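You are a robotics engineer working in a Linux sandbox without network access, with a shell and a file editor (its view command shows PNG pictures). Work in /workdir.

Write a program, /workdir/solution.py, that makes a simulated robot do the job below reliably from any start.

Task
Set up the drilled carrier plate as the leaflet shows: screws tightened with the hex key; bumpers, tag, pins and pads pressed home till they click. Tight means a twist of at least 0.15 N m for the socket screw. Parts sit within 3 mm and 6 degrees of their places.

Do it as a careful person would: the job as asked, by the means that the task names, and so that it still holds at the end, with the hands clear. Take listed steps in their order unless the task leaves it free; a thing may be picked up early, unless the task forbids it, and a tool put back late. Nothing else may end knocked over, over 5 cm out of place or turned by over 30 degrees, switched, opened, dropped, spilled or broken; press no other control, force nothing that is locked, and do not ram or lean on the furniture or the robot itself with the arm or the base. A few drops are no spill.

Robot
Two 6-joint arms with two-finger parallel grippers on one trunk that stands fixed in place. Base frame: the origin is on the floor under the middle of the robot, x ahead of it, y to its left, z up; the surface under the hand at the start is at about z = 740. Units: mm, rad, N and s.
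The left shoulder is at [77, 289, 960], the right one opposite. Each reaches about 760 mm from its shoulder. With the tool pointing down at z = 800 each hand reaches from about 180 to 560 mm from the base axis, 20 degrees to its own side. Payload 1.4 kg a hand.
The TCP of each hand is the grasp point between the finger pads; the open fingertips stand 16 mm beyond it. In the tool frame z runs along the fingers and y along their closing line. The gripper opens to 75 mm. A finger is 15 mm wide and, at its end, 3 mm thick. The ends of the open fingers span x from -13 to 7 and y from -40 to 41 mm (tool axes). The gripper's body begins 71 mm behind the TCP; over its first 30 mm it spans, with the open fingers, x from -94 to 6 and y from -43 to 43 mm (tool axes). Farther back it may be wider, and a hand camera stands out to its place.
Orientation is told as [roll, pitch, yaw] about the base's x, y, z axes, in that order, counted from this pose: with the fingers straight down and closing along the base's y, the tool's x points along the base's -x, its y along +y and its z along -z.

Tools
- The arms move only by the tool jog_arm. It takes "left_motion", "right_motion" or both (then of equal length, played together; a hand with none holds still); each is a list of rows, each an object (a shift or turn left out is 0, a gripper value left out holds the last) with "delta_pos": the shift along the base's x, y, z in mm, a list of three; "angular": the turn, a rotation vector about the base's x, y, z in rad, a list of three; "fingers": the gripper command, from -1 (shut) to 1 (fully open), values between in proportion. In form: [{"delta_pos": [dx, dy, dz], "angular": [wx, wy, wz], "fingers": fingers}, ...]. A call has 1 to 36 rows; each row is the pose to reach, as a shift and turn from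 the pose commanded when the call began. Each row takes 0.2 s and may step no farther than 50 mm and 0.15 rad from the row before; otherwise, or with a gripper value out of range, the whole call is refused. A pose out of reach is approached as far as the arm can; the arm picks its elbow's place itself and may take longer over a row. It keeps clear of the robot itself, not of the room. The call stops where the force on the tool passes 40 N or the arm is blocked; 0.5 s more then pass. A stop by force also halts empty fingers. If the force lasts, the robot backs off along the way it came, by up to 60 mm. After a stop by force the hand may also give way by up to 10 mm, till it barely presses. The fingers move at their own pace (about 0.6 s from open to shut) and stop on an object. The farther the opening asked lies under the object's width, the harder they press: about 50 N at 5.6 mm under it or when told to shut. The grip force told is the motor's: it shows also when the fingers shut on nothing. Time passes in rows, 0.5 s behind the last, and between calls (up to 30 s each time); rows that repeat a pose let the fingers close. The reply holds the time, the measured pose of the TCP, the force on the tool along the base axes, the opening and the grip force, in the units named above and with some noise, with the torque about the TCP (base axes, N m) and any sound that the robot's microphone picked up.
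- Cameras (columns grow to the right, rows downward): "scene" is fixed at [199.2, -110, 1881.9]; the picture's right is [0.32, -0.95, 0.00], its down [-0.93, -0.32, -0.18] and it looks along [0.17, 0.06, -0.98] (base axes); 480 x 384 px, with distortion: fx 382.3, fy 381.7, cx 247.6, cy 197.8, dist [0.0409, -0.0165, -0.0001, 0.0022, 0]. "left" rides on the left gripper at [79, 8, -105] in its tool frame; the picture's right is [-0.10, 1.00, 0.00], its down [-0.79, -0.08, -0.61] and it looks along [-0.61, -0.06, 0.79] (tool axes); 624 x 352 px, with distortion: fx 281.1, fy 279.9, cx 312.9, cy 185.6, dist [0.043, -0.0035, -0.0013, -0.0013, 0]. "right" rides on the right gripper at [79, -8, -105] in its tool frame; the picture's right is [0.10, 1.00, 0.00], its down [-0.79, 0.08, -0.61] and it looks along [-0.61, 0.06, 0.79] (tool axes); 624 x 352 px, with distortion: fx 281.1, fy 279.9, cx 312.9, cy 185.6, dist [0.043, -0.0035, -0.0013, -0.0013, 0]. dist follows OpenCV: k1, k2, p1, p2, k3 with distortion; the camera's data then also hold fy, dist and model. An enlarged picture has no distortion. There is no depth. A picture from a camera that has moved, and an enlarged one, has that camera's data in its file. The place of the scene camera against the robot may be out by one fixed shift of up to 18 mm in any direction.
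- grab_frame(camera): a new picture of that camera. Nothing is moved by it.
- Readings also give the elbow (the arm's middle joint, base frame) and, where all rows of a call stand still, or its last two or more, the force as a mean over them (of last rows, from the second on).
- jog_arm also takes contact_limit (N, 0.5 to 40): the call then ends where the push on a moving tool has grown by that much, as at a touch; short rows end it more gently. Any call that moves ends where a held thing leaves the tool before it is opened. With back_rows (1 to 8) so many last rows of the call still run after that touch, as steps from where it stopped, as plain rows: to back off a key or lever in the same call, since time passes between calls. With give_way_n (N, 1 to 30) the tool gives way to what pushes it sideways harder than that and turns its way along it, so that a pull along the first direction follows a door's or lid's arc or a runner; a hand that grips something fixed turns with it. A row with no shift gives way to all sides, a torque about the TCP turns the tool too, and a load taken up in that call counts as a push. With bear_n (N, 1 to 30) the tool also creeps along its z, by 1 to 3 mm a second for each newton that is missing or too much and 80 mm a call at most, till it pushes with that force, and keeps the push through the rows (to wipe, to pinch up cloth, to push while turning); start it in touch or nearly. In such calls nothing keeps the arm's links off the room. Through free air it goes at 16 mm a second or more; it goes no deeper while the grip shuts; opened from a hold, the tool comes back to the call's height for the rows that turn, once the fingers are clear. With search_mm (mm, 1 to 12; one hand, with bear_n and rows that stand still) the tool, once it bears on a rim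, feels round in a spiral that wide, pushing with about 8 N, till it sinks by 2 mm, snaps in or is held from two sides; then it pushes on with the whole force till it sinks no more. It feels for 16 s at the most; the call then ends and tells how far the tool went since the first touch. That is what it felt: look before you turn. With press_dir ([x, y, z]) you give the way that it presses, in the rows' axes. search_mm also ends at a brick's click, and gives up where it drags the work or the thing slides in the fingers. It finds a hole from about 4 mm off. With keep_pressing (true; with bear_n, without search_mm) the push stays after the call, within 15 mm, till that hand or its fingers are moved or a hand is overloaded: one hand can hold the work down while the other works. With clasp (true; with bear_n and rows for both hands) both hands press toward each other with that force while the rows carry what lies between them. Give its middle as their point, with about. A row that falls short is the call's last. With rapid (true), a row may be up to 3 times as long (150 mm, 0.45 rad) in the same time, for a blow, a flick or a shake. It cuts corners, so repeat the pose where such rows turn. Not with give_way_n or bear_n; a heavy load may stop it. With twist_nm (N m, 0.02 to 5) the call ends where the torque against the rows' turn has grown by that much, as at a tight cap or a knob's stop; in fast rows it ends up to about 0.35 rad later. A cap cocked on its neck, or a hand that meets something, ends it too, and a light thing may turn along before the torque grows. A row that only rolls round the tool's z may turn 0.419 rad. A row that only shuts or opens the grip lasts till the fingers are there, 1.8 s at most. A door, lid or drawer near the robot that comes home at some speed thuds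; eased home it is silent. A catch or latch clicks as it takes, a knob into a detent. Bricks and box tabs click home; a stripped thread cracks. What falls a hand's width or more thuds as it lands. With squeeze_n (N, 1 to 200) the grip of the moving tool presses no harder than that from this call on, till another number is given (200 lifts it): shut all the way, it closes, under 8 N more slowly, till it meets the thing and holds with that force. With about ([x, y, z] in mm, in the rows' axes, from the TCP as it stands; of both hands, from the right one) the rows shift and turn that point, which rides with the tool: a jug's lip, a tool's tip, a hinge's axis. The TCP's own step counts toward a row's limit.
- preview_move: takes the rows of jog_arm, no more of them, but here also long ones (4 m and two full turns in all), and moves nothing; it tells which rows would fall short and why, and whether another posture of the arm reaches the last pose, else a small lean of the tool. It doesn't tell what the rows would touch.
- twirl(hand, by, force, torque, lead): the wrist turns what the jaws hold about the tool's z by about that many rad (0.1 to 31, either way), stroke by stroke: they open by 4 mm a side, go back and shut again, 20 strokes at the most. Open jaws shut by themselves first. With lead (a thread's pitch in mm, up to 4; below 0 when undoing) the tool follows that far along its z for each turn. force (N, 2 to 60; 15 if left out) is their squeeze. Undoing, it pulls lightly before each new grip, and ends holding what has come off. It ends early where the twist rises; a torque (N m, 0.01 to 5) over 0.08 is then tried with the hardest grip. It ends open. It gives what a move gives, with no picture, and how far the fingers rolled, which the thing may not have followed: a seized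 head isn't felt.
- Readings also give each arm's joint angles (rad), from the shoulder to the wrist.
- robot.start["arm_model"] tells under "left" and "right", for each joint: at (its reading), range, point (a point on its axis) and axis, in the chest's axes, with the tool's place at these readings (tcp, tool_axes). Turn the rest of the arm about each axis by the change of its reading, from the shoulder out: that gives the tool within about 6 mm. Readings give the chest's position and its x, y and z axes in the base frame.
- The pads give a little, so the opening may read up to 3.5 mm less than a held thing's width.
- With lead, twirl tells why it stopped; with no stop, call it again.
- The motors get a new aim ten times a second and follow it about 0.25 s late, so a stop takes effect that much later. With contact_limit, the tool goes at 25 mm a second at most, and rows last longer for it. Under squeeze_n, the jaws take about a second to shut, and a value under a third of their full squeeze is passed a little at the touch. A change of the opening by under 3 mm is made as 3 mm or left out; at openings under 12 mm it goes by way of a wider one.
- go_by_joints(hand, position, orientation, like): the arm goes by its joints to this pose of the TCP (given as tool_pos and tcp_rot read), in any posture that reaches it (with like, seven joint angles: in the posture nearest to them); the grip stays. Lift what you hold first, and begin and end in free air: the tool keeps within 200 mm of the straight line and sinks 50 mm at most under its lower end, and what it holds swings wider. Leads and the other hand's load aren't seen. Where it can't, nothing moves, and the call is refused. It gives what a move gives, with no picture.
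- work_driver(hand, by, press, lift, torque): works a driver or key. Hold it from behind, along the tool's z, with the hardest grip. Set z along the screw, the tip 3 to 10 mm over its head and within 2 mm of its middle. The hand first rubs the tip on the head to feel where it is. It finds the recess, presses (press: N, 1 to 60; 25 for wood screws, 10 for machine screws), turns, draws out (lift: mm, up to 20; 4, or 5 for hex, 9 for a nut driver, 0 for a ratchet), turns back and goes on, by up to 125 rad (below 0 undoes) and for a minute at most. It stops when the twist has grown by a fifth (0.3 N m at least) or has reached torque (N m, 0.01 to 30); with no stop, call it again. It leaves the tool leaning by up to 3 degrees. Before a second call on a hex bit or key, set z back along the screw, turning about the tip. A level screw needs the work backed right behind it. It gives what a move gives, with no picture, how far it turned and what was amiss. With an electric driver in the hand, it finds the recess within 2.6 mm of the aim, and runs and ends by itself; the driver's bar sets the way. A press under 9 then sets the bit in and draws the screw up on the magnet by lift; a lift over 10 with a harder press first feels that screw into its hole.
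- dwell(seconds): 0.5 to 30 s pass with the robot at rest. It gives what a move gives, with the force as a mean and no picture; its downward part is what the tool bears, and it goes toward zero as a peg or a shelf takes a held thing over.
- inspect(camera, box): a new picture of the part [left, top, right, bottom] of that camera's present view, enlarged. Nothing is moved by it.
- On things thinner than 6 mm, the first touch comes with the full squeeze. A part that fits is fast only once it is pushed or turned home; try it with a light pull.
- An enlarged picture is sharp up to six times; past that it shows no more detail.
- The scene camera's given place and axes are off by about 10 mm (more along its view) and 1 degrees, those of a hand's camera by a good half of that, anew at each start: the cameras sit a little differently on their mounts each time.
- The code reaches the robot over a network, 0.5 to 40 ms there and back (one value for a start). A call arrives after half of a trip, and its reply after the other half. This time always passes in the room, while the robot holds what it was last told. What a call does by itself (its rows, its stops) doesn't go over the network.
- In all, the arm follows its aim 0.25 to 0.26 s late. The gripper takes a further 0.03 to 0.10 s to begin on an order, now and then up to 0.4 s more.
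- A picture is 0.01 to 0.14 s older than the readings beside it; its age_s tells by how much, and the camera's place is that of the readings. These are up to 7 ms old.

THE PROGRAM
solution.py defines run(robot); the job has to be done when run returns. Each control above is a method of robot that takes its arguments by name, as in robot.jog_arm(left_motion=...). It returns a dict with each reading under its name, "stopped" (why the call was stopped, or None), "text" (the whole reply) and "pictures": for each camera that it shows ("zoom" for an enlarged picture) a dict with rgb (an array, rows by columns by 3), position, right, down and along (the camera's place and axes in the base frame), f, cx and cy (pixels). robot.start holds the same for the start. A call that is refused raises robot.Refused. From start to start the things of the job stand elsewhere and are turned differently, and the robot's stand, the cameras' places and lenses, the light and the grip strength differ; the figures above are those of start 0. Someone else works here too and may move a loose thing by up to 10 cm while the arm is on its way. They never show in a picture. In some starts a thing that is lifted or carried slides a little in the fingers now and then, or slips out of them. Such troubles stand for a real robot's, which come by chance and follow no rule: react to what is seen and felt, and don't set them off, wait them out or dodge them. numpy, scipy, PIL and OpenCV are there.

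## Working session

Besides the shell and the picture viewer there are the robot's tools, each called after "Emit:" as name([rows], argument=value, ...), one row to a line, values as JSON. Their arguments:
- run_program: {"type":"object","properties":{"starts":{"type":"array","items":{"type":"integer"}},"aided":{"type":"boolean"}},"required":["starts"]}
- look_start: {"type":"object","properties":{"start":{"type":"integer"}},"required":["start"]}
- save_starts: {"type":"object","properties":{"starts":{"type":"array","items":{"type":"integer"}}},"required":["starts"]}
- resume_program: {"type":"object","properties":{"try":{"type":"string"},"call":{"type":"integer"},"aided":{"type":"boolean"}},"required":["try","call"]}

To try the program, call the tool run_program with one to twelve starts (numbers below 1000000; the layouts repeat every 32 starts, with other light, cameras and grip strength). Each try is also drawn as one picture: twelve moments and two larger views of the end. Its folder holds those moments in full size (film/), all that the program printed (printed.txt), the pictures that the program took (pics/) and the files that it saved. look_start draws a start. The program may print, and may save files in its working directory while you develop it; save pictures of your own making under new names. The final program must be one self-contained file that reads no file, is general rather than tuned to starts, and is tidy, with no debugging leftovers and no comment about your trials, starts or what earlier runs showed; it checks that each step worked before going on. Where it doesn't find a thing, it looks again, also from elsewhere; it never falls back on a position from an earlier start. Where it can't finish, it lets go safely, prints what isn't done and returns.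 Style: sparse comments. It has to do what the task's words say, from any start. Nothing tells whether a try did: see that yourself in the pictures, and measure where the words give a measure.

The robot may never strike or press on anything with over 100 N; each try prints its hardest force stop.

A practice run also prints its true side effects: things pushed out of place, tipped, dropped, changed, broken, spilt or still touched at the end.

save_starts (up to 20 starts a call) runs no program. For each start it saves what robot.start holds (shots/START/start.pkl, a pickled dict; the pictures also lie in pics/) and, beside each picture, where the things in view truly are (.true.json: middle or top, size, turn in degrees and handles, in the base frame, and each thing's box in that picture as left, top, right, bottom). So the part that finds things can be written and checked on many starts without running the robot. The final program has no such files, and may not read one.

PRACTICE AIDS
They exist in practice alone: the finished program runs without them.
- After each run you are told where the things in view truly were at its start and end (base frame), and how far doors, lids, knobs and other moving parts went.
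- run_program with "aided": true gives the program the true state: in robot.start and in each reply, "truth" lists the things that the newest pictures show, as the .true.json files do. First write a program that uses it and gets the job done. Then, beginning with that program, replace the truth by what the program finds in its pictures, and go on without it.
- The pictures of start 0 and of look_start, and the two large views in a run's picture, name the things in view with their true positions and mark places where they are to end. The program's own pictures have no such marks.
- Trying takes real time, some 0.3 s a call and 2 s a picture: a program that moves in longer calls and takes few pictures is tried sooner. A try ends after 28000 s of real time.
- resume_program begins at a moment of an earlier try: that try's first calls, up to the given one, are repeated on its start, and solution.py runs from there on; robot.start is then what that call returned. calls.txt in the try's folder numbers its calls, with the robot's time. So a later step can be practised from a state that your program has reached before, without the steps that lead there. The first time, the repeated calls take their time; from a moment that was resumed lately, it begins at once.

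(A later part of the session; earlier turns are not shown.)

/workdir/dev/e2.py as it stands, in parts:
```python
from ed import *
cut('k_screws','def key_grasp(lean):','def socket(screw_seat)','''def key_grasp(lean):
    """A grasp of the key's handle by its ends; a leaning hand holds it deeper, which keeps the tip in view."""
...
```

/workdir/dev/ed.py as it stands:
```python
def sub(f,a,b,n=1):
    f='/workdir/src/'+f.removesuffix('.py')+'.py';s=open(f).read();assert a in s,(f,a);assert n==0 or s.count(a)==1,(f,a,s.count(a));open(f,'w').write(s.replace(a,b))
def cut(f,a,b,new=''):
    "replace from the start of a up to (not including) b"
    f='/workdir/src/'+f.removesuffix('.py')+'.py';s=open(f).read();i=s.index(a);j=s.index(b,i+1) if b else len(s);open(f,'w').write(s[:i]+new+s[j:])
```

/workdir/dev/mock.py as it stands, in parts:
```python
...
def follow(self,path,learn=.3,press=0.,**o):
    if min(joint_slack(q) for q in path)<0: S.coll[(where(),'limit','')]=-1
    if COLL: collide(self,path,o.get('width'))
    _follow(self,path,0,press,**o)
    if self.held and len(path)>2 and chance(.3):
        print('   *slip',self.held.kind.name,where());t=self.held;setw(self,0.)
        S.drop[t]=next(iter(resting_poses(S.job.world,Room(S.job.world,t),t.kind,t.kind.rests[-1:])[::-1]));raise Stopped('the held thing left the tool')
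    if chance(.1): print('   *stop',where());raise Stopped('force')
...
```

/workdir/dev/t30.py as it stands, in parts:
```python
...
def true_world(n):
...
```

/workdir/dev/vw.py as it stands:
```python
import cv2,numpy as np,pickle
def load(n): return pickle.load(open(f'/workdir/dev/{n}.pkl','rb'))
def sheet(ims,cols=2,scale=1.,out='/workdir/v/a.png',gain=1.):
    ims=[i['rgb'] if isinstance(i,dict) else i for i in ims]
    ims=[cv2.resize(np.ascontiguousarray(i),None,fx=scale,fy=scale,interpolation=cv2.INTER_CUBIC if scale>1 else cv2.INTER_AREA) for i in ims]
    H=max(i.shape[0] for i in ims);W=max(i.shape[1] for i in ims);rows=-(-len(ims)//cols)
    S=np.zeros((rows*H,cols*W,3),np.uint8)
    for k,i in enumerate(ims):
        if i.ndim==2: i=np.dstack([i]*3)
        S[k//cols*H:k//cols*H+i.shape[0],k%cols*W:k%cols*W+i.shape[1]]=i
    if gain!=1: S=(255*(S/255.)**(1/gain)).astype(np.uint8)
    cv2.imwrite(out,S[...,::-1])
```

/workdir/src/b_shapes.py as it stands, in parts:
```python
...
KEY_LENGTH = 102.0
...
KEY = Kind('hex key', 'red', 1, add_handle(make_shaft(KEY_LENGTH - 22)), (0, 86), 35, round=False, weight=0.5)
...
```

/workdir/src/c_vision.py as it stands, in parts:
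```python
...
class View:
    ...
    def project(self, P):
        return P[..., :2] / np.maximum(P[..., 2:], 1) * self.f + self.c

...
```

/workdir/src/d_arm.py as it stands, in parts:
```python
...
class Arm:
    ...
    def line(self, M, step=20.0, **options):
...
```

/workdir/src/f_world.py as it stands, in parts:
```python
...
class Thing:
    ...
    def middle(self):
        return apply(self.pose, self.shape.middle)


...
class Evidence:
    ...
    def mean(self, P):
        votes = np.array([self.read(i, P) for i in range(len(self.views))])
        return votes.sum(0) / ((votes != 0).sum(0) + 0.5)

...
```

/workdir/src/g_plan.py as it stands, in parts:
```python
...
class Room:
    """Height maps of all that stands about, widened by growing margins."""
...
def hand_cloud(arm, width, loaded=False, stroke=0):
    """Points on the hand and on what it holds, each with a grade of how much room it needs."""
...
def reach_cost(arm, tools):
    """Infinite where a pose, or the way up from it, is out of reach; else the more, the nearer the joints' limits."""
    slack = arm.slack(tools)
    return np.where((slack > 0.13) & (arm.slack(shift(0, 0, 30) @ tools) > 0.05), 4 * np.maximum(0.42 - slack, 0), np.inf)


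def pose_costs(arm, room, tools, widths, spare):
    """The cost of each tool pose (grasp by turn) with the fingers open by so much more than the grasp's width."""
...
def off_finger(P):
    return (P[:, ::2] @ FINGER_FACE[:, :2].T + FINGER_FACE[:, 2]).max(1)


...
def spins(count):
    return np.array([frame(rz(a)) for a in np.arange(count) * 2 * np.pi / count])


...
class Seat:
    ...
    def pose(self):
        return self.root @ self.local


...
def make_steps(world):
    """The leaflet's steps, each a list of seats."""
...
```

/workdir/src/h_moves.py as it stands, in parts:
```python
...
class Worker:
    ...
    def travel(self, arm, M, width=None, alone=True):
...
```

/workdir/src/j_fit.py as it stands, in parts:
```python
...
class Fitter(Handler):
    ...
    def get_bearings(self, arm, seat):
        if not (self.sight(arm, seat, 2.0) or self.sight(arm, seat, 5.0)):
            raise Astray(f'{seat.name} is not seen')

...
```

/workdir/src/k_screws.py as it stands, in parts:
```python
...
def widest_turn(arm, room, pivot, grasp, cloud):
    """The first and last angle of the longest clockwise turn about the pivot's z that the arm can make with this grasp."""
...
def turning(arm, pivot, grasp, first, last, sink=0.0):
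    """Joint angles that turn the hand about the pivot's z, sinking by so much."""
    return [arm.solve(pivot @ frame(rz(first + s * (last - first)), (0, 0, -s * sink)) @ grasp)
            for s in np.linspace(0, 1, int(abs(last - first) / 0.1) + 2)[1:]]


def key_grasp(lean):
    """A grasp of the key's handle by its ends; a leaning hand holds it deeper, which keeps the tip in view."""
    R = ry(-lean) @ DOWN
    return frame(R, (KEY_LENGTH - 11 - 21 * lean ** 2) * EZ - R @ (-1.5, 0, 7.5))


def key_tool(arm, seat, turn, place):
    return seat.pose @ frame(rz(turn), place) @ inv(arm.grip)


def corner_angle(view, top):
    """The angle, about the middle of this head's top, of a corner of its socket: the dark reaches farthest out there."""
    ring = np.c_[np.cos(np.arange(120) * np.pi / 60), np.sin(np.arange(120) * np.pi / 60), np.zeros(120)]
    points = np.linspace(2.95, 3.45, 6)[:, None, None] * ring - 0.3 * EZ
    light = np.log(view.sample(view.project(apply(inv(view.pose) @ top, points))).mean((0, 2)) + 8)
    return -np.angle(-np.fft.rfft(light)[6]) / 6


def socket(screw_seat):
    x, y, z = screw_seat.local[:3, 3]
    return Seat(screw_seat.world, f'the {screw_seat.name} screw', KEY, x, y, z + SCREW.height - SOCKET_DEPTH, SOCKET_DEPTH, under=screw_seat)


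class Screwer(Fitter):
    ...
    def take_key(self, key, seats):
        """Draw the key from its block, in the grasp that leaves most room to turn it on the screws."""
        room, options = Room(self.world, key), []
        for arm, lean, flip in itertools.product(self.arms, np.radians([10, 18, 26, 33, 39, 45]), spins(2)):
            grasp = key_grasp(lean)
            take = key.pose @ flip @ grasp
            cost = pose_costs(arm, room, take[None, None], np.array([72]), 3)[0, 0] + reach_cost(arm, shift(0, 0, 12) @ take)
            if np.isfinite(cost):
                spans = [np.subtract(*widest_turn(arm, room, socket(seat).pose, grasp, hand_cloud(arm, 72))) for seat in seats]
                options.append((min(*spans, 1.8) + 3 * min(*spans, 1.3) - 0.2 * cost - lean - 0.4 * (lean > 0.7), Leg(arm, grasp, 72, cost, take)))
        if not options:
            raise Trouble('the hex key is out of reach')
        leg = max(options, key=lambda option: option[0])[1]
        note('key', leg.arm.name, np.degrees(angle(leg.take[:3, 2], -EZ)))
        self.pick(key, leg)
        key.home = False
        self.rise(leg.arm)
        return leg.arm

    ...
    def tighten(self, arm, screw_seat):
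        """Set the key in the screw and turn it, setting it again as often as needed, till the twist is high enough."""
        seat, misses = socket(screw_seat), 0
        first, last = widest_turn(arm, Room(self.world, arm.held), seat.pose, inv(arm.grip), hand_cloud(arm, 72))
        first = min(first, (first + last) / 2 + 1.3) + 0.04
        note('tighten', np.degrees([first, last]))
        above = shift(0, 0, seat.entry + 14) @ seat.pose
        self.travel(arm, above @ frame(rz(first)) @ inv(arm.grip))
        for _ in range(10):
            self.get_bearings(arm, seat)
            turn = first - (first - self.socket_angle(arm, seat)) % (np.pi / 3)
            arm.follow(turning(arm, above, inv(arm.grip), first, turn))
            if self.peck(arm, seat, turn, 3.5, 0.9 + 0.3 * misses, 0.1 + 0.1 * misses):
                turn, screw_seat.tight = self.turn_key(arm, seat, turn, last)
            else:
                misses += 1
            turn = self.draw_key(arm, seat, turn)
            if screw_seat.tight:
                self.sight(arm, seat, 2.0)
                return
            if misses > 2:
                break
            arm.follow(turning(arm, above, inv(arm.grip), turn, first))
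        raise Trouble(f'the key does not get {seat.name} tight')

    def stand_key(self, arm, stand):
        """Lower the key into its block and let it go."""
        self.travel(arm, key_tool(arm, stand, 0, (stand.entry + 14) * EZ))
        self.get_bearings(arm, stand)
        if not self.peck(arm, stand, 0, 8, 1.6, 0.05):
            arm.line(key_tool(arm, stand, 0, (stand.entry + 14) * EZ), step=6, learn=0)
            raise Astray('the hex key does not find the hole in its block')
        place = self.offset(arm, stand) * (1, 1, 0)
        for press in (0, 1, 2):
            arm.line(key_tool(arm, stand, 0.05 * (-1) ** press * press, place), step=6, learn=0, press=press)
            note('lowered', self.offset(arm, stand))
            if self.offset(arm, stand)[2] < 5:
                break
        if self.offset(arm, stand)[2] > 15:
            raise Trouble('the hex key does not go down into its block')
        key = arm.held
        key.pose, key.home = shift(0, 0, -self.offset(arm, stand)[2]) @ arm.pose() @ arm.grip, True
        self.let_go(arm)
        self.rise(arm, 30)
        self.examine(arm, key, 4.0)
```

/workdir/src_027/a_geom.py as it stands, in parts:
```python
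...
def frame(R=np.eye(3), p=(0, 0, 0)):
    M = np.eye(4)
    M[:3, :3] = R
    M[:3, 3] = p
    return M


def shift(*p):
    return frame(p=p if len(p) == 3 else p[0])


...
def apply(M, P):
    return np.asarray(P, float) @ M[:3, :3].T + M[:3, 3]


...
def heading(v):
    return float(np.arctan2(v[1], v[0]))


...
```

```bash
cd /workdir/dev; export OMP_NUM_THREADS=1 OPENBLAS_NUM_THREADS=1
cat > t94.py <<'E'
from lib import *
from t30 import true_world
for n in [int(a) for a in sys.argv[1:]] or range(32):
    W,arms=true_world(n);steps=make_steps(W)
    for t in W.all(KEY): t.pose=t.pose@shift(0,0,TABLE+BLOCK.height-KEY.stub-t.pose[2,3])
    for st in steps[:2]:
        for s in st:
            u=next(u for u in W.all(s.kind) if not u.home);u.pose=s.pose@shift(0,0,-SCREW_TRAVEL*(s.kind is SCREW));u.home=True;s.thing=u;s.local=inv(s.root)@u.pose
    key=W.all(KEY)[0];room=Room(W,key);seats=steps[1]
    print(n,'key',key.middle()[:2].round(),round(np.degrees(heading(key.pose[:3,0]))),'screws',[s.pose[:2,3].round() for s in seats])
    for arm in arms:
        row=[]
        for lean in np.radians([2,10,18,26,33,39,45,52]):
            grasp=key_grasp(lean)
            cost=min(pose_costs(arm,room,(key.pose@f@grasp)[None,None],np.array([72]),3)[0,0]+reach_cost(arm,shift(0,0,12)@key.pose@f@grasp) for f in spins(2))
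            sp=[round(np.degrees(np.subtract(*widest_turn(arm,room,socket(s).pose,grasp,hand_cloud(arm,72))))) for s in seats]
            row.append(f"{'*' if np.isfinite(cost) else ' '}{sp[0]:4d}/{sp[1]:<4d}")
        print('  ',arm.name[0],*row)
E
timeout 550 python t94.py
```

```text
0 key [556. 261.] -7 screws [array([460., 168.]), array([454., -89.])]
   l   230/-5   * 220/-5   * 210/-5   * 200/70   * 195/105  * 185/120  * 180/130  * 170/135 
   r    -5/225     -5/220     -5/210     -5/200     -5/190     50/180     80/180     85/170 
1 key [662. 255.] -171 screws [array([506.,  86.]), array([ 510., -172.])]
   l     5/-5     120/-5     160/-5     165/-5   * 165/-5   * 165/-5   * 160/30   * 160/70  
   r    -5/45      -5/200     -5/180     -5/180     50/170     90/170    100/170    120/160 
2 key [658. 339.] 166 screws [array([505., 174.]), array([501., -84.])]
   l    60/-5     220/-5     190/-5     180/-5   * 180/60   * 170/90   * 170/110  * 170/120 
   r    -5/15      -5/140     -5/165     -5/165     -5/165     -5/165     25/165     70/165 
3 key [680. 299.] -2 screws [array([497., 140.]), array([ 506., -117.])]
   l   100/-5     220/-5     205/-5     195/-5     185/-5   * 180/60   * 175/90   * 170/105 
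   r    -5/10      -5/155     -5/165     -5/170     -5/165     45/165     75/160     95/160 
4 key [569. 334.] 3 screws [array([456., 134.]), array([ 461., -124.])]
   l   225/-5     220/-5   * 210/-5   * 205/-5   * 195/65   * 185/95   * 175/115  * 175/125 
   r    -5/225     -5/220     -5/210     -5/195     55/185     90/185    105/175    115/170 
5 key [683. 401.] 9 screws [array([542., 232.]), array([545., -26.])]
   l    25/-5     180/-5     175/-5     170/-5     170/60   * 170/90   * 165/110  * 165/120 
   r    -5/-5      -5/-5      -5/-5      -5/65      -5/105     -5/120     -5/125     -5/135 
6 key [553. 394.] -18 screws [array([400., 224.]), array([398., -34.])]
   l   225/50   * 220/220  * 215/185  * 205/180  * 195/175  * 185/170  * 175/170  * 165/165 
   r    -5/225     -5/220     -5/210     -5/205     -5/195     20/190     40/180     50/175 
7 key [693. 438.] 11 screws [array([507., 268.]), array([502.,  10.])]
   l   225/-5     220/-5     205/55     195/125    185/135    175/145  * 175/145  * 165/150 
   r    -5/-5      -5/-5      -5/-5      -5/100     -5/125     -5/135     -5/140     -5/145 
8 key [677. 447.] 161 screws [array([546., 232.]), array([549., -26.])]
   l    10/-5     145/-5     165/-5     165/-5     165/55     165/90   * 165/105  * 165/120 
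   r    -5/-5      -5/-5      -5/-5      -5/55      -5/100     -5/115     -5/125     -5/130 
9 key [504. 303.] -175 screws [array([405., 179.]), array([404., -79.])]
   l * 230/-5   * 220/-5   * 210/130  * 205/145  * 195/155  * 185/155  * 180/155  * 170/125 
   r    -5/225     -5/220     -5/210     -5/205     55/195     70/185     70/180     75/175 
10 key [550. 374.] 180 screws [array([393., 223.]), array([391., -35.])]
   l   225/60   * 220/220  * 215/200  * 205/180  * 195/180  * 185/175  * 175/170  * 165/170 
   r    -5/225     -5/220     -5/210     -5/205     -5/200     15/190     35/180     45/170 
11 key [699. 322.] 178 screws [array([552., 176.]), array([551., -82.])]
   l    -5/-5      -5/-5     135/-5     150/-5     155/-5     155/35   * 155/75     155/95  
   r    -5/-5      -5/-5      -5/-5      -5/100     -5/120     -5/130     -5/140     10/140 
12 key [594. 302.] -13 screws [array([437., 136.]), array([ 441., -122.])]
   l   230/-5     220/-5   * 210/-5   * 200/-5   * 200/85   * 190/105  * 180/120  * 170/115 
   r    -5/225     -5/220     -5/215     -5/205     75/195    100/185    115/185    110/175 
13 key [622. 326.] -3 screws [array([486., 190.]), array([494., -68.])]
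   l   225/-5     220/-5     215/-5   * 205/25   * 195/90   * 190/105  * 185/120  * 175/125 
   r    -5/0       -5/110     -5/155     -5/160     -5/165     -5/160     35/160     75/160 
14 key [652. 348.] 157 screws [array([490., 180.]), array([491., -78.])]
   l   230/-5     220/-5     210/-5     200/-5   * 190/80   * 185/100  * 180/115  * 170/125 
   r    -5/25      -5/190     -5/175     -5/175     -5/175     -5/170     40/165     75/165 
15 key [644. 407.] -28 screws [array([490., 238.]), array([497., -20.])]
   l   230/-5     220/-5     210/-5     200/95     200/125  * 190/135  * 180/135  * 170/145 
   r    -5/-5      -5/-5      -5/85      -5/135     -5/145     -5/150     -5/150     -5/150 
16 key [673. 390.] 156 screws [array([506., 228.]), array([506., -30.])]
   l   225/-5     220/-5     210/-5     190/65     180/105    180/120  * 175/125  * 170/135 
   r    -5/-5      -5/-5      -5/85      -5/130     -5/145     -5/145     -5/150     -5/155 
17 key [637. 294.] 7 screws [array([514., 155.]), array([ 499., -102.])]
   l     0/-5     140/-5     160/-5     165/-5   * 165/35   * 160/80   * 160/100  * 160/110 
   r    -5/45      -5/220     -5/195     -5/185     -5/175     -5/175     50/175     80/165 
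18 key [542. 470.] -171 screws [array([404., 281.]), array([407.,  23.])]
   l   230/225    220/220  * 210/215  * 200/200  * 195/190  * 185/180  * 175/175  * 165/170 
   r    -5/30      -5/190     -5/180     -5/175     -5/170     -5/170     -5/165     15/165 
19 key [566. 341.] -11 screws [array([435., 233.]), array([436., -25.])]
   l   230/5      220/-5   * 210/160  * 200/165  * 190/165  * 190/165  * 180/165  * 170/160 
   r    -5/90      -5/220     -5/210     -5/190     -5/185     -5/180     25/175     45/170 
20 key [561. 379.] -173 screws [array([449., 236.]), array([454., -22.])]
   l   230/-5     220/-5   * 210/130  * 205/150  * 195/155  * 190/160    180/160    170/160 
   r    -5/10      -5/150     -5/165     -5/165     -5/165     -5/165     -5/165     50/160 
21 key [650. 334.] -13 screws [array([510., 170.]), array([507., -88.])]
   l    50/-5     205/-5     185/-5     180/-5   * 170/50   * 170/85   * 170/100  * 160/115 
   r    -5/0       -5/125     -5/155     -5/160     -5/160     -5/160     45/160     75/160 
22 key [675. 348.] -17 screws [array([501., 184.]), array([503., -74.])]
   l   110/-5     220/-5     205/-5     190/-5     180/70   * 180/100  * 170/110  * 170/120 
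   r    -5/-5      -5/35      -5/155     -5/160     -5/160     -5/160     25/160     65/160 
23 key [621. 232.] 4 screws [array([499., 138.]), array([ 504., -120.])]
   l    70/-5     220/-5     200/-5   * 190/-5   * 180/-5   * 175/60   * 170/90   * 170/100 
   r    -5/30      -5/175     -5/175     -5/170     -5/170     50/170     80/165    100/160 
24 key [690. 387.] 157 screws [array([505., 218.]), array([501., -40.])]
   l   225/-5     220/-5     205/-5     190/65     180/105    180/120  * 170/125  * 170/135 
   r    -5/-5      -5/-5      -5/120     -5/145     -5/150     -5/155     -5/155     20/155 
25 key [539. 371.] 162 screws [array([436., 187.]), array([442., -71.])]
   l   230/-5   * 220/-5   * 210/-5   * 200/110  * 195/130  * 190/140  * 180/140  * 170/150 
   r    -5/225     -5/220     -5/215     -5/200     -5/190     45/180     80/180     90/170 
26 key [631. 366.] -178 screws [array([489., 188.]), array([494., -70.])]
   l   225/-5     220/-5     210/-5   * 205/-5   * 195/85   * 190/105  * 180/115  * 175/125 
   r    -5/5       -5/-5      -5/150     -5/160     -5/160     -5/160     25/160     65/160 
27 key [518. 426.] -177 screws [array([396., 281.]), array([395.,  23.])]
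   l   230/225  * 220/220  * 210/210  * 200/205  * 190/195  * 180/190    175/180    165/170 
   r    -5/75      -5/220     -5/200     -5/190     -5/180     -5/175     -5/175     10/150 
28 key [562. 261.] -166 screws [array([446., 128.]), array([ 447., -130.])]
   l   225/-5   * 220/-5   * 215/-5   * 205/-5   * 195/75   * 185/100  * 185/115  * 175/105 
   r    -5/230     -5/220     -5/210     -5/200     75/200    105/190    115/180    120/170 
29 key [512. 348.] -148 screws [array([385., 183.]), array([390., -75.])]
   l * 230/0    * 220/-5   * 210/145  * 200/160  * 195/160  * 185/125  * 175/115  * 165/105 
   r    -5/225     -5/220     -5/215     -5/205     55/195     60/185     70/180     70/175 
30 key [573. 272.] 20 screws [array([449., 174.]), array([447., -84.])]
   l   225/-5     220/-5   * 210/-5   * 205/95   * 195/120  * 190/130  * 180/135  * 170/140 
   r    -5/225     -5/220     -5/210     -5/200     -5/190     65/190     85/180     90/170 
31 key [638. 343.] 1 screws [array([456., 182.]), array([459., -76.])]
   l   230/-5     220/-5     210/-5     200/85   * 195/115  * 190/125  * 180/135  * 170/140 
   r    -5/70      -5/220     -5/195     -5/185     -5/175     30/175     70/170     85/165 
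```

```bash
cd /workdir/dev; export OMP_NUM_THREADS=1 OPENBLAS_NUM_THREADS=1
cat > t95.py <<'E'
from lib import *
from t30 import true_world
W,arms=true_world(2);a=arms[0];v=a.first
for lean in (10,26,39,45,49,52):
    g=key_grasp(np.radians(lean));P=apply(inv(a.eye)@inv(g),np.array([[0,0,0],[0,0,-8.],[0,0,-18],[0,0,KEY_LENGTH-11]]))
    uv=v.project(P)
    # contact of finger face with handle end face
    yy,zz=np.meshgrid(np.arange(-8,8.1,1),np.arange(KEY_LENGTH-22,KEY_LENGTH+.1,1));Q=apply(inv(g),np.c_[yy.ravel(),0*yy.ravel(),zz.ravel()])
    eye=apply(g,a.eye[:3,3])
    print(lean,uv.round().tolist(),norm(P[0]).round(),'contact',(off_finger(Q)<0).mean().round(2),'eye in key frame',eye.round(),'body z',apply(inv(g),KEY.corners)[:,2].min().round())
print(v.size)
E
python t95.py; grep -n "KEY" ../src/b_shapes.py
```

```text
10 [[310.0, 83.0], [309.0, 77.0], [309.0, 70.0], [312.0, 180.0]] 215.0 contact 0.85 eye in key frame [-104.    8.  188.] body z -5.0
26 [[306.0, 53.0], [305.0, 44.0], [305.0, 33.0], [312.0, 187.0]] 198.0 contact 0.96 eye in key frame [-127.    8.  152.] body z -9.0
39 [[303.0, 34.0], [302.0, 22.0], [301.0, 7.0], [313.0, 199.0]] 181.0 contact 1.0 eye in key frame [-138.    8.  116.] body z -12.0
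45 [[301.0, 29.0], [300.0, 15.0], [299.0, -3.0], [313.0, 206.0]] 172.0 contact 1.0 eye in key frame [-141.    8.   98.] body z -13.0
49 [[300.0, 27.0], [299.0, 11.0], [298.0, -8.0], [314.0, 211.0]] 166.0 contact 1.0 eye in key frame [-142.    8.   86.] body z -14.0
52 [[300.0, 26.0], [299.0, 10.0], [297.0, -11.0], [314.0, 215.0]] 162.0 contact 1.0 eye in key frame [-142.    8.   77.] body z -15.0
[624 352]
281:    return shape.add_rounded((8, 36, 11), 4, (KEY_LENGTH - 11) * EZ)
299:KEY_LENGTH = 102.0
304:KEY = Kind('hex key', 'red', 1, add_handle(make_shaft(KEY_LENGTH - 22)), (0, 86), 35, round=False, weight=0.5)
305:KEY.painted, KEY_TIP = add_handle(Shape()), make_shaft(12)
```

```bash
cd /workdir/dev; export OMP_NUM_THREADS=1 OPENBLAS_NUM_THREADS=1
python - <<'E'
from ed import *
sub('k_screws','np.radians([10, 18, 26, 33, 39, 45]), spins(2)','np.radians([10, 18, 26, 33, 39, 45, 49, 53]), spins(2)')
sub('k_screws','- lean - 0.4 * (lean > 0.7), Leg','- lean - 4.5 * max(0, lean - 0.7), Leg')
sub('k_screws','''def corner_angle(view, top):''','''def lookout(arm, seat, turn):
    """The tool pose with the key short of its seat and beside it, from where the camera sees both."""
    return key_tool(arm, seat, turn, rz(turn) @ (-14, 11, seat.entry + 13))


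def corner_angle(view, top):''')
sub('k_screws','''        above = shift(0, 0, seat.entry + 14) @ seat.pose
        self.travel(arm, above @ frame(rz(first)) @ inv(arm.grip))
''','''        self.travel(arm, lookout(arm, seat, first))
''')
sub('k_screws','''            arm.follow(turning(arm, above, inv(arm.grip), first, turn))
''','''            arm.line(key_tool(arm, seat, turn, (seat.entry + 9) * EZ))
''')
sub('k_screws','''            arm.follow(turning(arm, above, inv(arm.grip), turn, first))
''','''            arm.line(lookout(arm, seat, first))
''')
sub('k_screws','''        self.travel(arm, key_tool(arm, stand, 0, (stand.entry + 14) * EZ))
        self.get_bearings(arm, stand)
''','''        self.travel(arm, lookout(arm, stand, 0))
        self.get_bearings(arm, stand)
        arm.line(key_tool(arm, stand, 0, (stand.entry + 9) * EZ))
''')
E
(timeout 560 python mock.py -c 1 3 11 0 2 4 5 > /tmp/ma.txt 2>&1 &  timeout 560 python mock.py -c 7 16 26 24 6 8 > /tmp/mb.txt 2>&1; wait); cat /tmp/ma.txt /tmp/mb.txt | cut -c1-260
```

```text
--- 1 [508. -43.]
a straight move leaves the reach of the arm
a straight move leaves the reach of the arm
a straight move leaves the reach of the arm
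a straight move leaves the reach of the arm
a straight move leaves the reach of the arm
Not done: screw at right.
    sim 1194s calls 568 pics 248 cpu 62s bumper:_r45>45=4 black post:_l45>45=6
    COLL ('travel<tighten<use_key<tighten_screws<run', 'limit', '') -1
    COLL ('land_key<peck<tighten<use_key<tighten_screws<run', 'limit', '') -1
--- 3 [502.  12.]
The plate is set up.
    sim 1041s calls 510 pics 238 cpu 55s screw:_l38>45=5 screw:_r38>45=5 hex key:>45=3 bumper:_r45>45=5 black post:_r55>55=8
--- 11 [551.  47.]
a straight move leaves the reach of the arm
a straight move leaves the reach of the arm
a straight move leaves the reach of the arm
a straight move leaves the reach of the arm
a straight move leaves the reach of the arm
Not done: screw at right.
    sim 1369s calls 642 pics 280 cpu 65s end guide:_r50_r30>30=9 screw:_l7^r81>30=8 screw:_l7^r89>50=13 hex key:_l45>45=5 DRAG bumper [ -0. -47.   0.] bumper:_r53>0=102 pad:_r50_l30>30=9
    COLL ('stroke<run_down<tighten_screws<run', 'screw', 'hand') -0.7
    COLL ('travel<tighten<use_key<tighten_screws<run', 'limit', '') -1
    COLL ('drag<draw_near<fetch<fit_one<run', 'bumper', 'hand') -8.0
--- 0 [457.  40.]
The plate is set up.
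    sim 1077s calls 525 pics 248 cpu 52s screw:_l8^r43>38=9
--- 2 [503.  45.]
a straight move leaves the reach of the arm
a straight move leaves the reach of the arm
a straight move leaves the reach of the arm
a straight move leaves the reach of the arm
a straight move leaves the reach of the arm
Not done: screw at right.
    sim 1232s calls 597 pics 261 cpu 56s 
    COLL ('travel<tighten<use_key<tighten_screws<run', 'limit', '') -1
--- 4 [458.   5.]
The plate is set up.
    sim 1071s calls 521 pics 246 cpu 62s screw:_l38>45=7 screw:_l8>0=101
--- 5 [544. 103.]
The plate is set up.
    sim 1102s calls 535 pics 248 cpu 50s screw:_l38>45=6 screw:_l37^r54^l80>0=13 bumper:_l45>45=6
    COLL ('stroke<run_down<tighten_screws<run', 'screw', 'hand') -1.4
--- 7 [505. 139.]
The plate is set up.
    sim 1100s calls 541 pics 254 cpu 52s screw:_l7^r81>30=10 screw:_l17^r82>60=19 hex key:>45=3 bumper:_r45>45=5
    COLL ('stroke<run_down<tighten_screws<run', 'screw', 'hand') -1.0
--- 16 [506.  99.]
a straight move leaves the reach of the arm
a straight move leaves the reach of the arm
The plate is set up.
    sim 1277s calls 598 pics 268 cpu 65s DRAG end guide [-39. -94.   0.] screw:_l38>45=5 screw:_l7^r89>50=14 hex key:>45=3 pad:_r54>0=102 pad:_l45>45=5 DRAG pad [-94.  39.   0.]
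    COLL ('drag<draw_near<fetch<fit_one<run', 'end guide', 'hand') -8.0
    COLL ('travel<tighten<use_key<tighten_screws<run', 'limit', '') -1
    COLL ('drag<draw_near<fetch<fit_one<run', 'pad', 'hand') -5.7
--- 26 [491.  59.]
a straight move leaves the reach of the arm
The plate is set up.
    sim 1142s calls 545 pics 254 cpu 59s DRAG end guide [-72. -72.   0.] screw:_l38>45=6 thick pin:_l33>0=101
    COLL ('drag<draw_near<fetch<fit_one<run', 'end guide', 'hand') -8.0
    COLL ('travel<tighten<use_key<tighten_screws<run', 'limit', '') -1
--- 24 [503.  89.]
a straight move leaves the reach of the arm
a straight move leaves the reach of the arm
a straight move leaves the reach of the arm
a straight move leaves the reach of the arm
The plate is set up.
    sim 1217s calls 595 pics 254 cpu 58s screw:_l28>55=7 hex key:>45=3
    COLL ('travel<tighten<use_key<tighten_screws<run', 'limit', '') -1
--- 6 [399.  95.]
The plate is set up.
    sim 1025s calls 501 pics 240 cpu 46s screw:_r38>45=6 screw:_l25^r45^l65>0=13
--- 8 [547. 103.]
The plate is set up.
    sim 1088s calls 540 pics 248 cpu 55s end guide:_r55_r15>15=9 screw:_l38>45=7 screw:_l22^r45>60=15 hex key:>45=3 bumper:_r45>45=5 black post:_l55>55=8
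    COLL ('stroke<run_down<tighten_screws<run', 'screw', 'hand') -1.1
    COLL ('travel<tighten<use_key<tighten_screws<run', 'limit', '') -1
```

```bash
cd /workdir; sed -n '1,/^class Arm/p' src/d_arm.py; cat src/h_moves.py
```

```text
# ---------------------------------------------------------------- arms

class Trouble(Exception):
    """A step did not work."""


class Stopped(Trouble):
    """A move ended early."""


BASES = {'left': np.array([60.0, 300, 960]), 'right': np.array([60.0, -300, 960])}
UPPER_ARM, FOREARM, FOREARM_RISE = 264.0, np.hypot(245, 60), np.arctan2(60, 245)
JOINT_LOW = np.array([-2.0, -1.536, -1.12, -3.107, -1.536, -2.06])
JOINT_HIGH = np.array([2.0, 2.059, 1.483, -0.035, 1.536, 2.06])
JOINT_AXES = (2, 1, 1, 1, 0, 2)
STIFFNESS = np.array([80.0, 80, 80, 10, 10, 10])
PLAY = np.array([2.2, 0, 0, 0, 1.5, 1.3]) / 1000
FRICTION_LAG = np.array([1.9, 6, 4.5, 4.5, 4.5, 4]) / 1000 + PLAY
MOST_LAG, MOST_INWARD = 0.36, 1.07
GIVE = np.array([1, 0.75, 0.6, 4.9, 5, 5]) / 1000
SAG = np.array([1.05, 2.5, 6, 4]) / 1000
LINK_MASSES = ((1.47, (0, 0, 132)), (0.98, (122, 0, 54)), (0.47, (0, 0, -55)), (0.4, (0, 0, -5)), (0.6, (0, 0, -80)))
FLANGE = frame(DOWN, (-44, 0, -166.3))
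# Doubt of the reading errors: joint offsets, flex under gravity, twist of the base, twist of the tool.
ERROR_DOUBT = np.r_[[0.04] * 6, 0.0005, 0.0015, 0.002, 0.003, 5, 5, 6, 0.012, 0.012, 0.002, 1.5, 1.5, 2.5, 0.01, 0.01, 0.01]


def links(q):
    frames = [frame(rz(q[0]))]
    for R, p in ((ry(q[1]), (20, 0, 0)), (ry(q[2]), (0, 0, 264)), (ry(q[3]), (245, 0, 60)), (rx(q[4]), (0, 0, -74)),
                 (rz(q[5]), (0, 0, 0))):
        frames.append(frames[-1] @ frame(R, p))
    return frames


def forward(q):
    return links(q)[-1] @ FLANGE


def backward(M):
    """Joint angles for one tool pose or a stack of them, counted from the arm's base."""
    x, z = M[..., :3, 0], M[..., :3, 2]
    w = M[..., :3, 3] - 166.3 * z - 44 * x
    yaw = np.arctan2(w[..., 1], w[..., 0])
    out = np.stack([np.cos(yaw), np.sin(yaw), 0 * yaw], -1)
    side = np.arcsin(np.clip(z[..., 1] * out[..., 0] - z[..., 0] * out[..., 1], -1, 1))
    tilt = np.arctan2((z * out).sum(-1), -z[..., 2])
    r, h = np.hypot(w[..., 0], w[..., 1]) - 20 - 74 * np.sin(tilt), w[..., 2] + 74 * np.cos(tilt)
    d = np.hypot(r, h)
    shoulder = np.pi / 2 - np.arctan2(h, r) - np.arccos(np.clip((UPPER_ARM ** 2 + d * d - FOREARM ** 2) / (2 * UPPER_ARM * d), -1, 1))
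    elbow = np.pi / 2 + FOREARM_RISE - np.arccos(np.clip((UPPER_ARM ** 2 + FOREARM ** 2 - d * d) / (2 * UPPER_ARM * FOREARM), -1, 1))
    ahead = out * np.cos(tilt)[..., None] + EZ * np.sin(tilt)[..., None]
    roll = np.arctan2(-(M[..., :3, 1] * ahead).sum(-1), -(x * ahead).sum(-1))
    return np.stack([yaw, shoulder, elbow, -tilt - shoulder - elbow, side, roll], -1)


def joint_slack(q):
    return np.minimum(q - JOINT_LOW, JOINT_HIGH - q).min(-1)


def joint_torques(q, point, force, torque=(0, 0, 0), upto=6):
    return np.array([(np.cross(point - F[:3, 3], force) / 1000 + torque) @ F[:3, a] * (j < upto)
                     for j, (F, a) in enumerate(zip(links(q), JOINT_AXES))])


def gravity_torques(q):
    frames = links(q)
    moment, mass, torques = np.zeros(3), 0.0, []
    for j in range(5, 0, -1):
        m, p = LINK_MASSES[j - 1]
        moment, mass = moment + m * apply(frames[j], p), mass + m
        lever, axis = moment - mass * frames[j][:3, 3], frames[j][:3, JOINT_AXES[j]]
        torques.append(9.81e-3 * (lever[0] * axis[1] - lever[1] * axis[0]))
    return np.array(torques[:0:-1])


def between(A, B, s):
    return frame(rot(s * rotvec(B[:3, :3] @ A[:3, :3].T)) @ A[:3, :3], (1 - s) * A[:3, 3] + s * B[:3, 3])


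def gap(A, B):
    return norm(A[:3, 3] - B[:3, 3]), norm(rotvec(A[:3, :3] @ B[:3, :3].T))


class Link:
    """The robot, with its latest readings."""

    def __init__(self, robot):
        self.robot, self.reply, self.heard = robot, robot.start, ''

    def call(self, name, **arguments):
        try:
            reply = getattr(self.robot, name)(**arguments)
        except self.robot.Refused as refusal:
            raise Trouble(f'{name} was refused: {refusal}')
        if 'left_tool_pos' in reply:
            self.reply = reply
        self.heard += ' '.join(re.findall('heard:.*', reply['text'].lower()))
        return reply


class Arm:


# ---------------------------------------------------------------- moving about and looking round

# Rings of viewpoints round an arm's base: radius, height, outward tilt and bearings.
SWEEPS = (((290, 950, -0.28, (0.5, 0.05, -0.4, -0.85)), (430, 950, 0.12, (-0.8, -0.4, 0, 0.4))),
          ((300, 935, -0.15, (0, -0.3, -0.6, -0.9)), (370, 990, 0.2, (-0.75, -0.5, -0.25))),
          ((360, 925, -0.05, (-0.3, -0.55, -0.8)), (310, 930, 0.1, (-0.7, -0.4, -0.1))))


def parked(arm):
    return arm.solve(arm.aimed(285, 1005, 0.6 * np.sign(arm.base[1]), 0.13))


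def is_parked(arm):
    return abs(arm.goal - parked(arm)).max() < 0.1


def perch(arm, room, cloud, M, extra):
    """Poses that lead up from M until the hand is clear of everything, and then so many steps up and inward."""
    path = [M]
    while len(path) < 40:
        clear = room.lack(M[None], cloud, 3)[0] <= 0
        if clear and not extra:
            break
        extra -= clear
        inward = unit((arm.base - M[:3, 3]) * (1, 1, 0))
        for pull in range(8 * (clear or len(path) > 8), 60, 4):
            up = shift(10 * EZ + pull * inward) @ M
            if arm.slack(up) > 0.08 and room.lack(up[None], cloud)[0] <= max(0, room.lack(M[None], cloud)[0]):
                break
        else:
            break
        M = up
        path.append(M)
    return path


def hand_distance(tools, cloud, other):
    """How near the cloud comes, in any of these tool poses, to the other hand and what it holds."""
    P = np.vstack([apply(inv(other.pose()) @ M, cloud[0][::3]) for M in tools])
    least = other.hand().distance(P * other.mirror).min()
    return min(least, other.held.shape.distance(apply(inv(other.grip), P)).min()) if other.held else least


def free_path(arm, room, cloud, start, end, other=None):
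    """Joint angles for a way between two poses that keeps clear of the room, and of the other hand if given."""
    def clear(a, b):
        poses = np.array([arm.pose(q) for q in np.linspace(a, b, int(abs(a - b).max() / 0.05) + 3)])
        lack = room.lack(poses, cloud, 3)
        return lack.max() <= max(-8, lack[0], lack[-1]) and (not other or hand_distance(poses, cloud, other) >= apart)

    apart = other and min(25, 0.7 * hand_distance([start, end], cloud, other))
    for extra in (0,) if other else (2, 5, 9, 14):
        up, down = ([arm.solve(M) for M in perch(arm, room, cloud, pose, extra)] for pose in (start, end))
        middle = arm.solve(arm.aimed(300, 1000, (up[-1][0] + down[-1][0]) / 2, 0.1, (up[-1][5] + down[-1][5]) / -2))
        if clear(up[-1], down[-1]):
            return up[1:] + down[::-1]
        if extra > 2 and clear(up[-1], middle) and clear(middle, down[-1]):
            return up[1:] + [middle] + down[::-1]
    rng = np.random.default_rng(0)
    for spread in np.linspace(0.1, 0.6, 80):
        middle = np.where(rng.random(6) < 0.5, up[-1], down[-1]) + spread * rng.standard_normal(6) * (0.6, 0.5, 0.5, 1, 1, 1)
        if joint_slack(middle) > 0.1 and clear(up[-1], middle) and clear(middle, down[-1]):
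            return up[1:] + [middle] + down[::-1]
    raise Trouble('there is no free way for the arm')


class Worker:
    """Both arms, and what they know of the bench."""

    def __init__(self, robot):
        self.link = Link(robot)
        self.arms = [Arm(self.link, name) for name in BASES]
        self.world, self.rng = None, np.random.default_rng(0)

    def other(self, arm):
        return self.arms[arm is self.arms[0]]

    def travel(self, arm, M, width=None, alone=True):
        other = self.other(arm)
        if alone:
            self.park(other)
        arm.local = np.eye(4) if gap(arm.pose(arm.goal), M)[0] > 120 else arm.local
        cloud = hand_cloud(arm, max(arm.width(), width or 0), True)
        path = free_path(arm, Room(self.world, arm.held, other.held), cloud, arm.pose(arm.goal), M, None if is_parked(other) else other)
        arm.follow(path, width=width, step=35 if arm.held else 42, rest=2)

    def park(self, arm):
        if not is_parked(arm):
            self.travel(arm, arm.pose(parked(arm)), alone=False)

    def calibration_poses(self, arm, plate):
        options = []
        for _ in range(400):
            spot = apply(plate, (0, self.rng.uniform(-90, 90), 0))
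            tilt, side, roll = self.rng.uniform((-0.3, -0.3, -1.2), (0.7, 0.3, 1.2))
            M = arm.viewing(spot, rz(heading(spot - arm.base)) @ ry(-tilt) @ rx(side) @ rz(roll) @ DOWN, self.rng.uniform(250, 330))
            if (arm.slack(M) > 0.2 and 900 < M[2, 3] < 990 and 250 < M[0, 3] < plate[0, 3] + 30
                    and M[1, 3] * np.sign(arm.base[1]) > -130 and (M @ arm.eye)[0, 3] > 200):
                options.append(arm.rough(M))
        options = np.array(options).reshape(-1, 6)
        picks = [np.median(options, axis=0)]
        for _ in range(min(7, len(options))):
            picks.append(options[np.min([norm((options - q) * (1.5, 1, 1, 1, 1, 0.6), axis=1) for q in picks], axis=0).argmax()])
        return picks[1:]

    def sweep(self, arm):
        """Pictures from all over the arm's side, till the plate and the arm's own fingers are found; returns them and the plate's pose."""
        views, sure = [], arm.find_fingers()
        for rings in SWEEPS:
            for radius, z, tilt, bearings in rings:
                for bearing in bearings:
                    arm.follow([arm.solve(arm.aimed(radius, z, bearing * np.sign(arm.base[1]), tilt))], rest=2, step=45)
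                    sure = sure or arm.find_fingers()
                    views.append(arm.look())
            for view in views:
                arm.place(view)
            arm.wood, found = find_wood(views), find_plate(views)
            if found and sure:
                return views, level(found.pose, PLATE_TOP)
        arm.follow([parked(arm)])
        raise Trouble(f'the {arm.name} camera does not find the plate or its own fingers')

    def survey(self):
        """Look over the bench, calibrate on the plate, and find the things."""
        views = []
        for arm in self.arms:
            arm.follow([parked(arm)], rest=2, width=75)
        for arm in self.arms:
            own, plate = self.sweep(arm)
            poses = self.calibration_poses(arm, plate)
            while poses:
                arm.follow([poses.pop(int(np.argmin([abs(q - arm.goal).max() for q in poses])))], rest=2, step=45)
                own.append(arm.look())
            arm.follow([parked(arm)], step=45)
            arm.match_readings(own)
            views += own
        self.world = World(learn_arms(self.arms, views), views)
        self.stock_take(views)

    def look_at(self, spot, earlier=(), enlarged=False):
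        """Pictures of the spot from well above the things, from a side that the earlier views lack."""
        room, options = Room(self.world), []
        sides = [unit(view.pose[:3, 3] - spot) for view in earlier if norm(view.pose[:3, 3] - spot) < 330]
        for arm in self.arms:
            if arm.held is None:
                draws = self.rng.uniform((-0.6, -0.4, -1.6, 200, -0.4), (0.5, 0.4, 1.6, 380, 0.1), (300, 5))
                tools = np.array([arm.viewing(spot, rz(heading(spot - arm.base)) @ ry(-tilt) @ rx(side) @ rz(roll) @ DOWN, far, (0, up, 1))
                                  for tilt, side, roll, far, up in draws])
                good = (arm.slack(tools) > 0.2) & (tools[:, 2, 3] > 880) & (tools[:, 1, 3] * np.sign(arm.base[1]) > -130)
                good[good] = room.lack(tools[good], hand_cloud(arm, 75), 3) < -15
                for M, far in zip(tools[good], draws[good, 3]):
                    side = unit((M @ arm.eye)[:3, 3] - spot)
                    cost = far / 150 - 2 * side[2] - 1.5 * min([0.6] + [angle(side, old) for old in sides]) + 0.25 * abs(arm.rough(M) - arm.goal).max()
                    options.append((cost, arm, M))
        if not options:
            return []
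        _, arm, M = min(options, key=lambda option: option[0])
        self.travel(arm, M, 75)
        return [arm.look()] + [arm.look(spot + box(-50, 50, -50, 50, -10, 30)) for _ in range(enlarged)]

    def look_round(self, views, count):
        """More pictures, of the stretches of the bench that the views show least."""
        world, grid = self.world, self.world.grid(25)[1:, 1:].reshape(-1, 3) + 15 * EZ
        grid = grid[(grid[:, 0] > 190) & (np.min([norm((grid - base)[:, :2], axis=1) for base in BASES.values()], axis=0) < 760)]
        for thing in world.all(LEAFLET):
            at = apply(inv(thing.pose), grid)
            grid = grid[(at[:, 0] < -100) | (abs(at[:, 1]) > 230)]
        seen = sum((world.coverage(view, grid) for view in views), np.zeros(len(grid)))
        near = np.exp(-(norm(grid[:, None] - grid, axis=2) / 90) ** 2)
        for _ in range(count):
            i = np.argmax(near @ np.exp(-seen))
            new = self.look_at(grid[i], views)
            seen += 0.3 * near[i] + sum(world.coverage(view, grid) for view in new)
            views += new

    def stock_take(self, views):
        """Find every thing, looking again where one is missing or unsure."""
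        world = self.world
        self.look_round(views, 5)
        for attempt in range(3):
            world.find_missing(views)
            unsure = [thing for thing in world.things if not thing.sure]
            if attempt == 2 or not unsure and not world.missing():
                break
            for thing in sorted(unsure, key=lambda thing: thing.middle()[1])[:8]:
                views += self.look_at(thing.middle(), views, True)
                world.things.remove(thing)
            self.look_round(views, 5 if len(world.missing()) > len(unsure) else 0)
        for arm in self.arms:
            self.park(arm)
        return views
```

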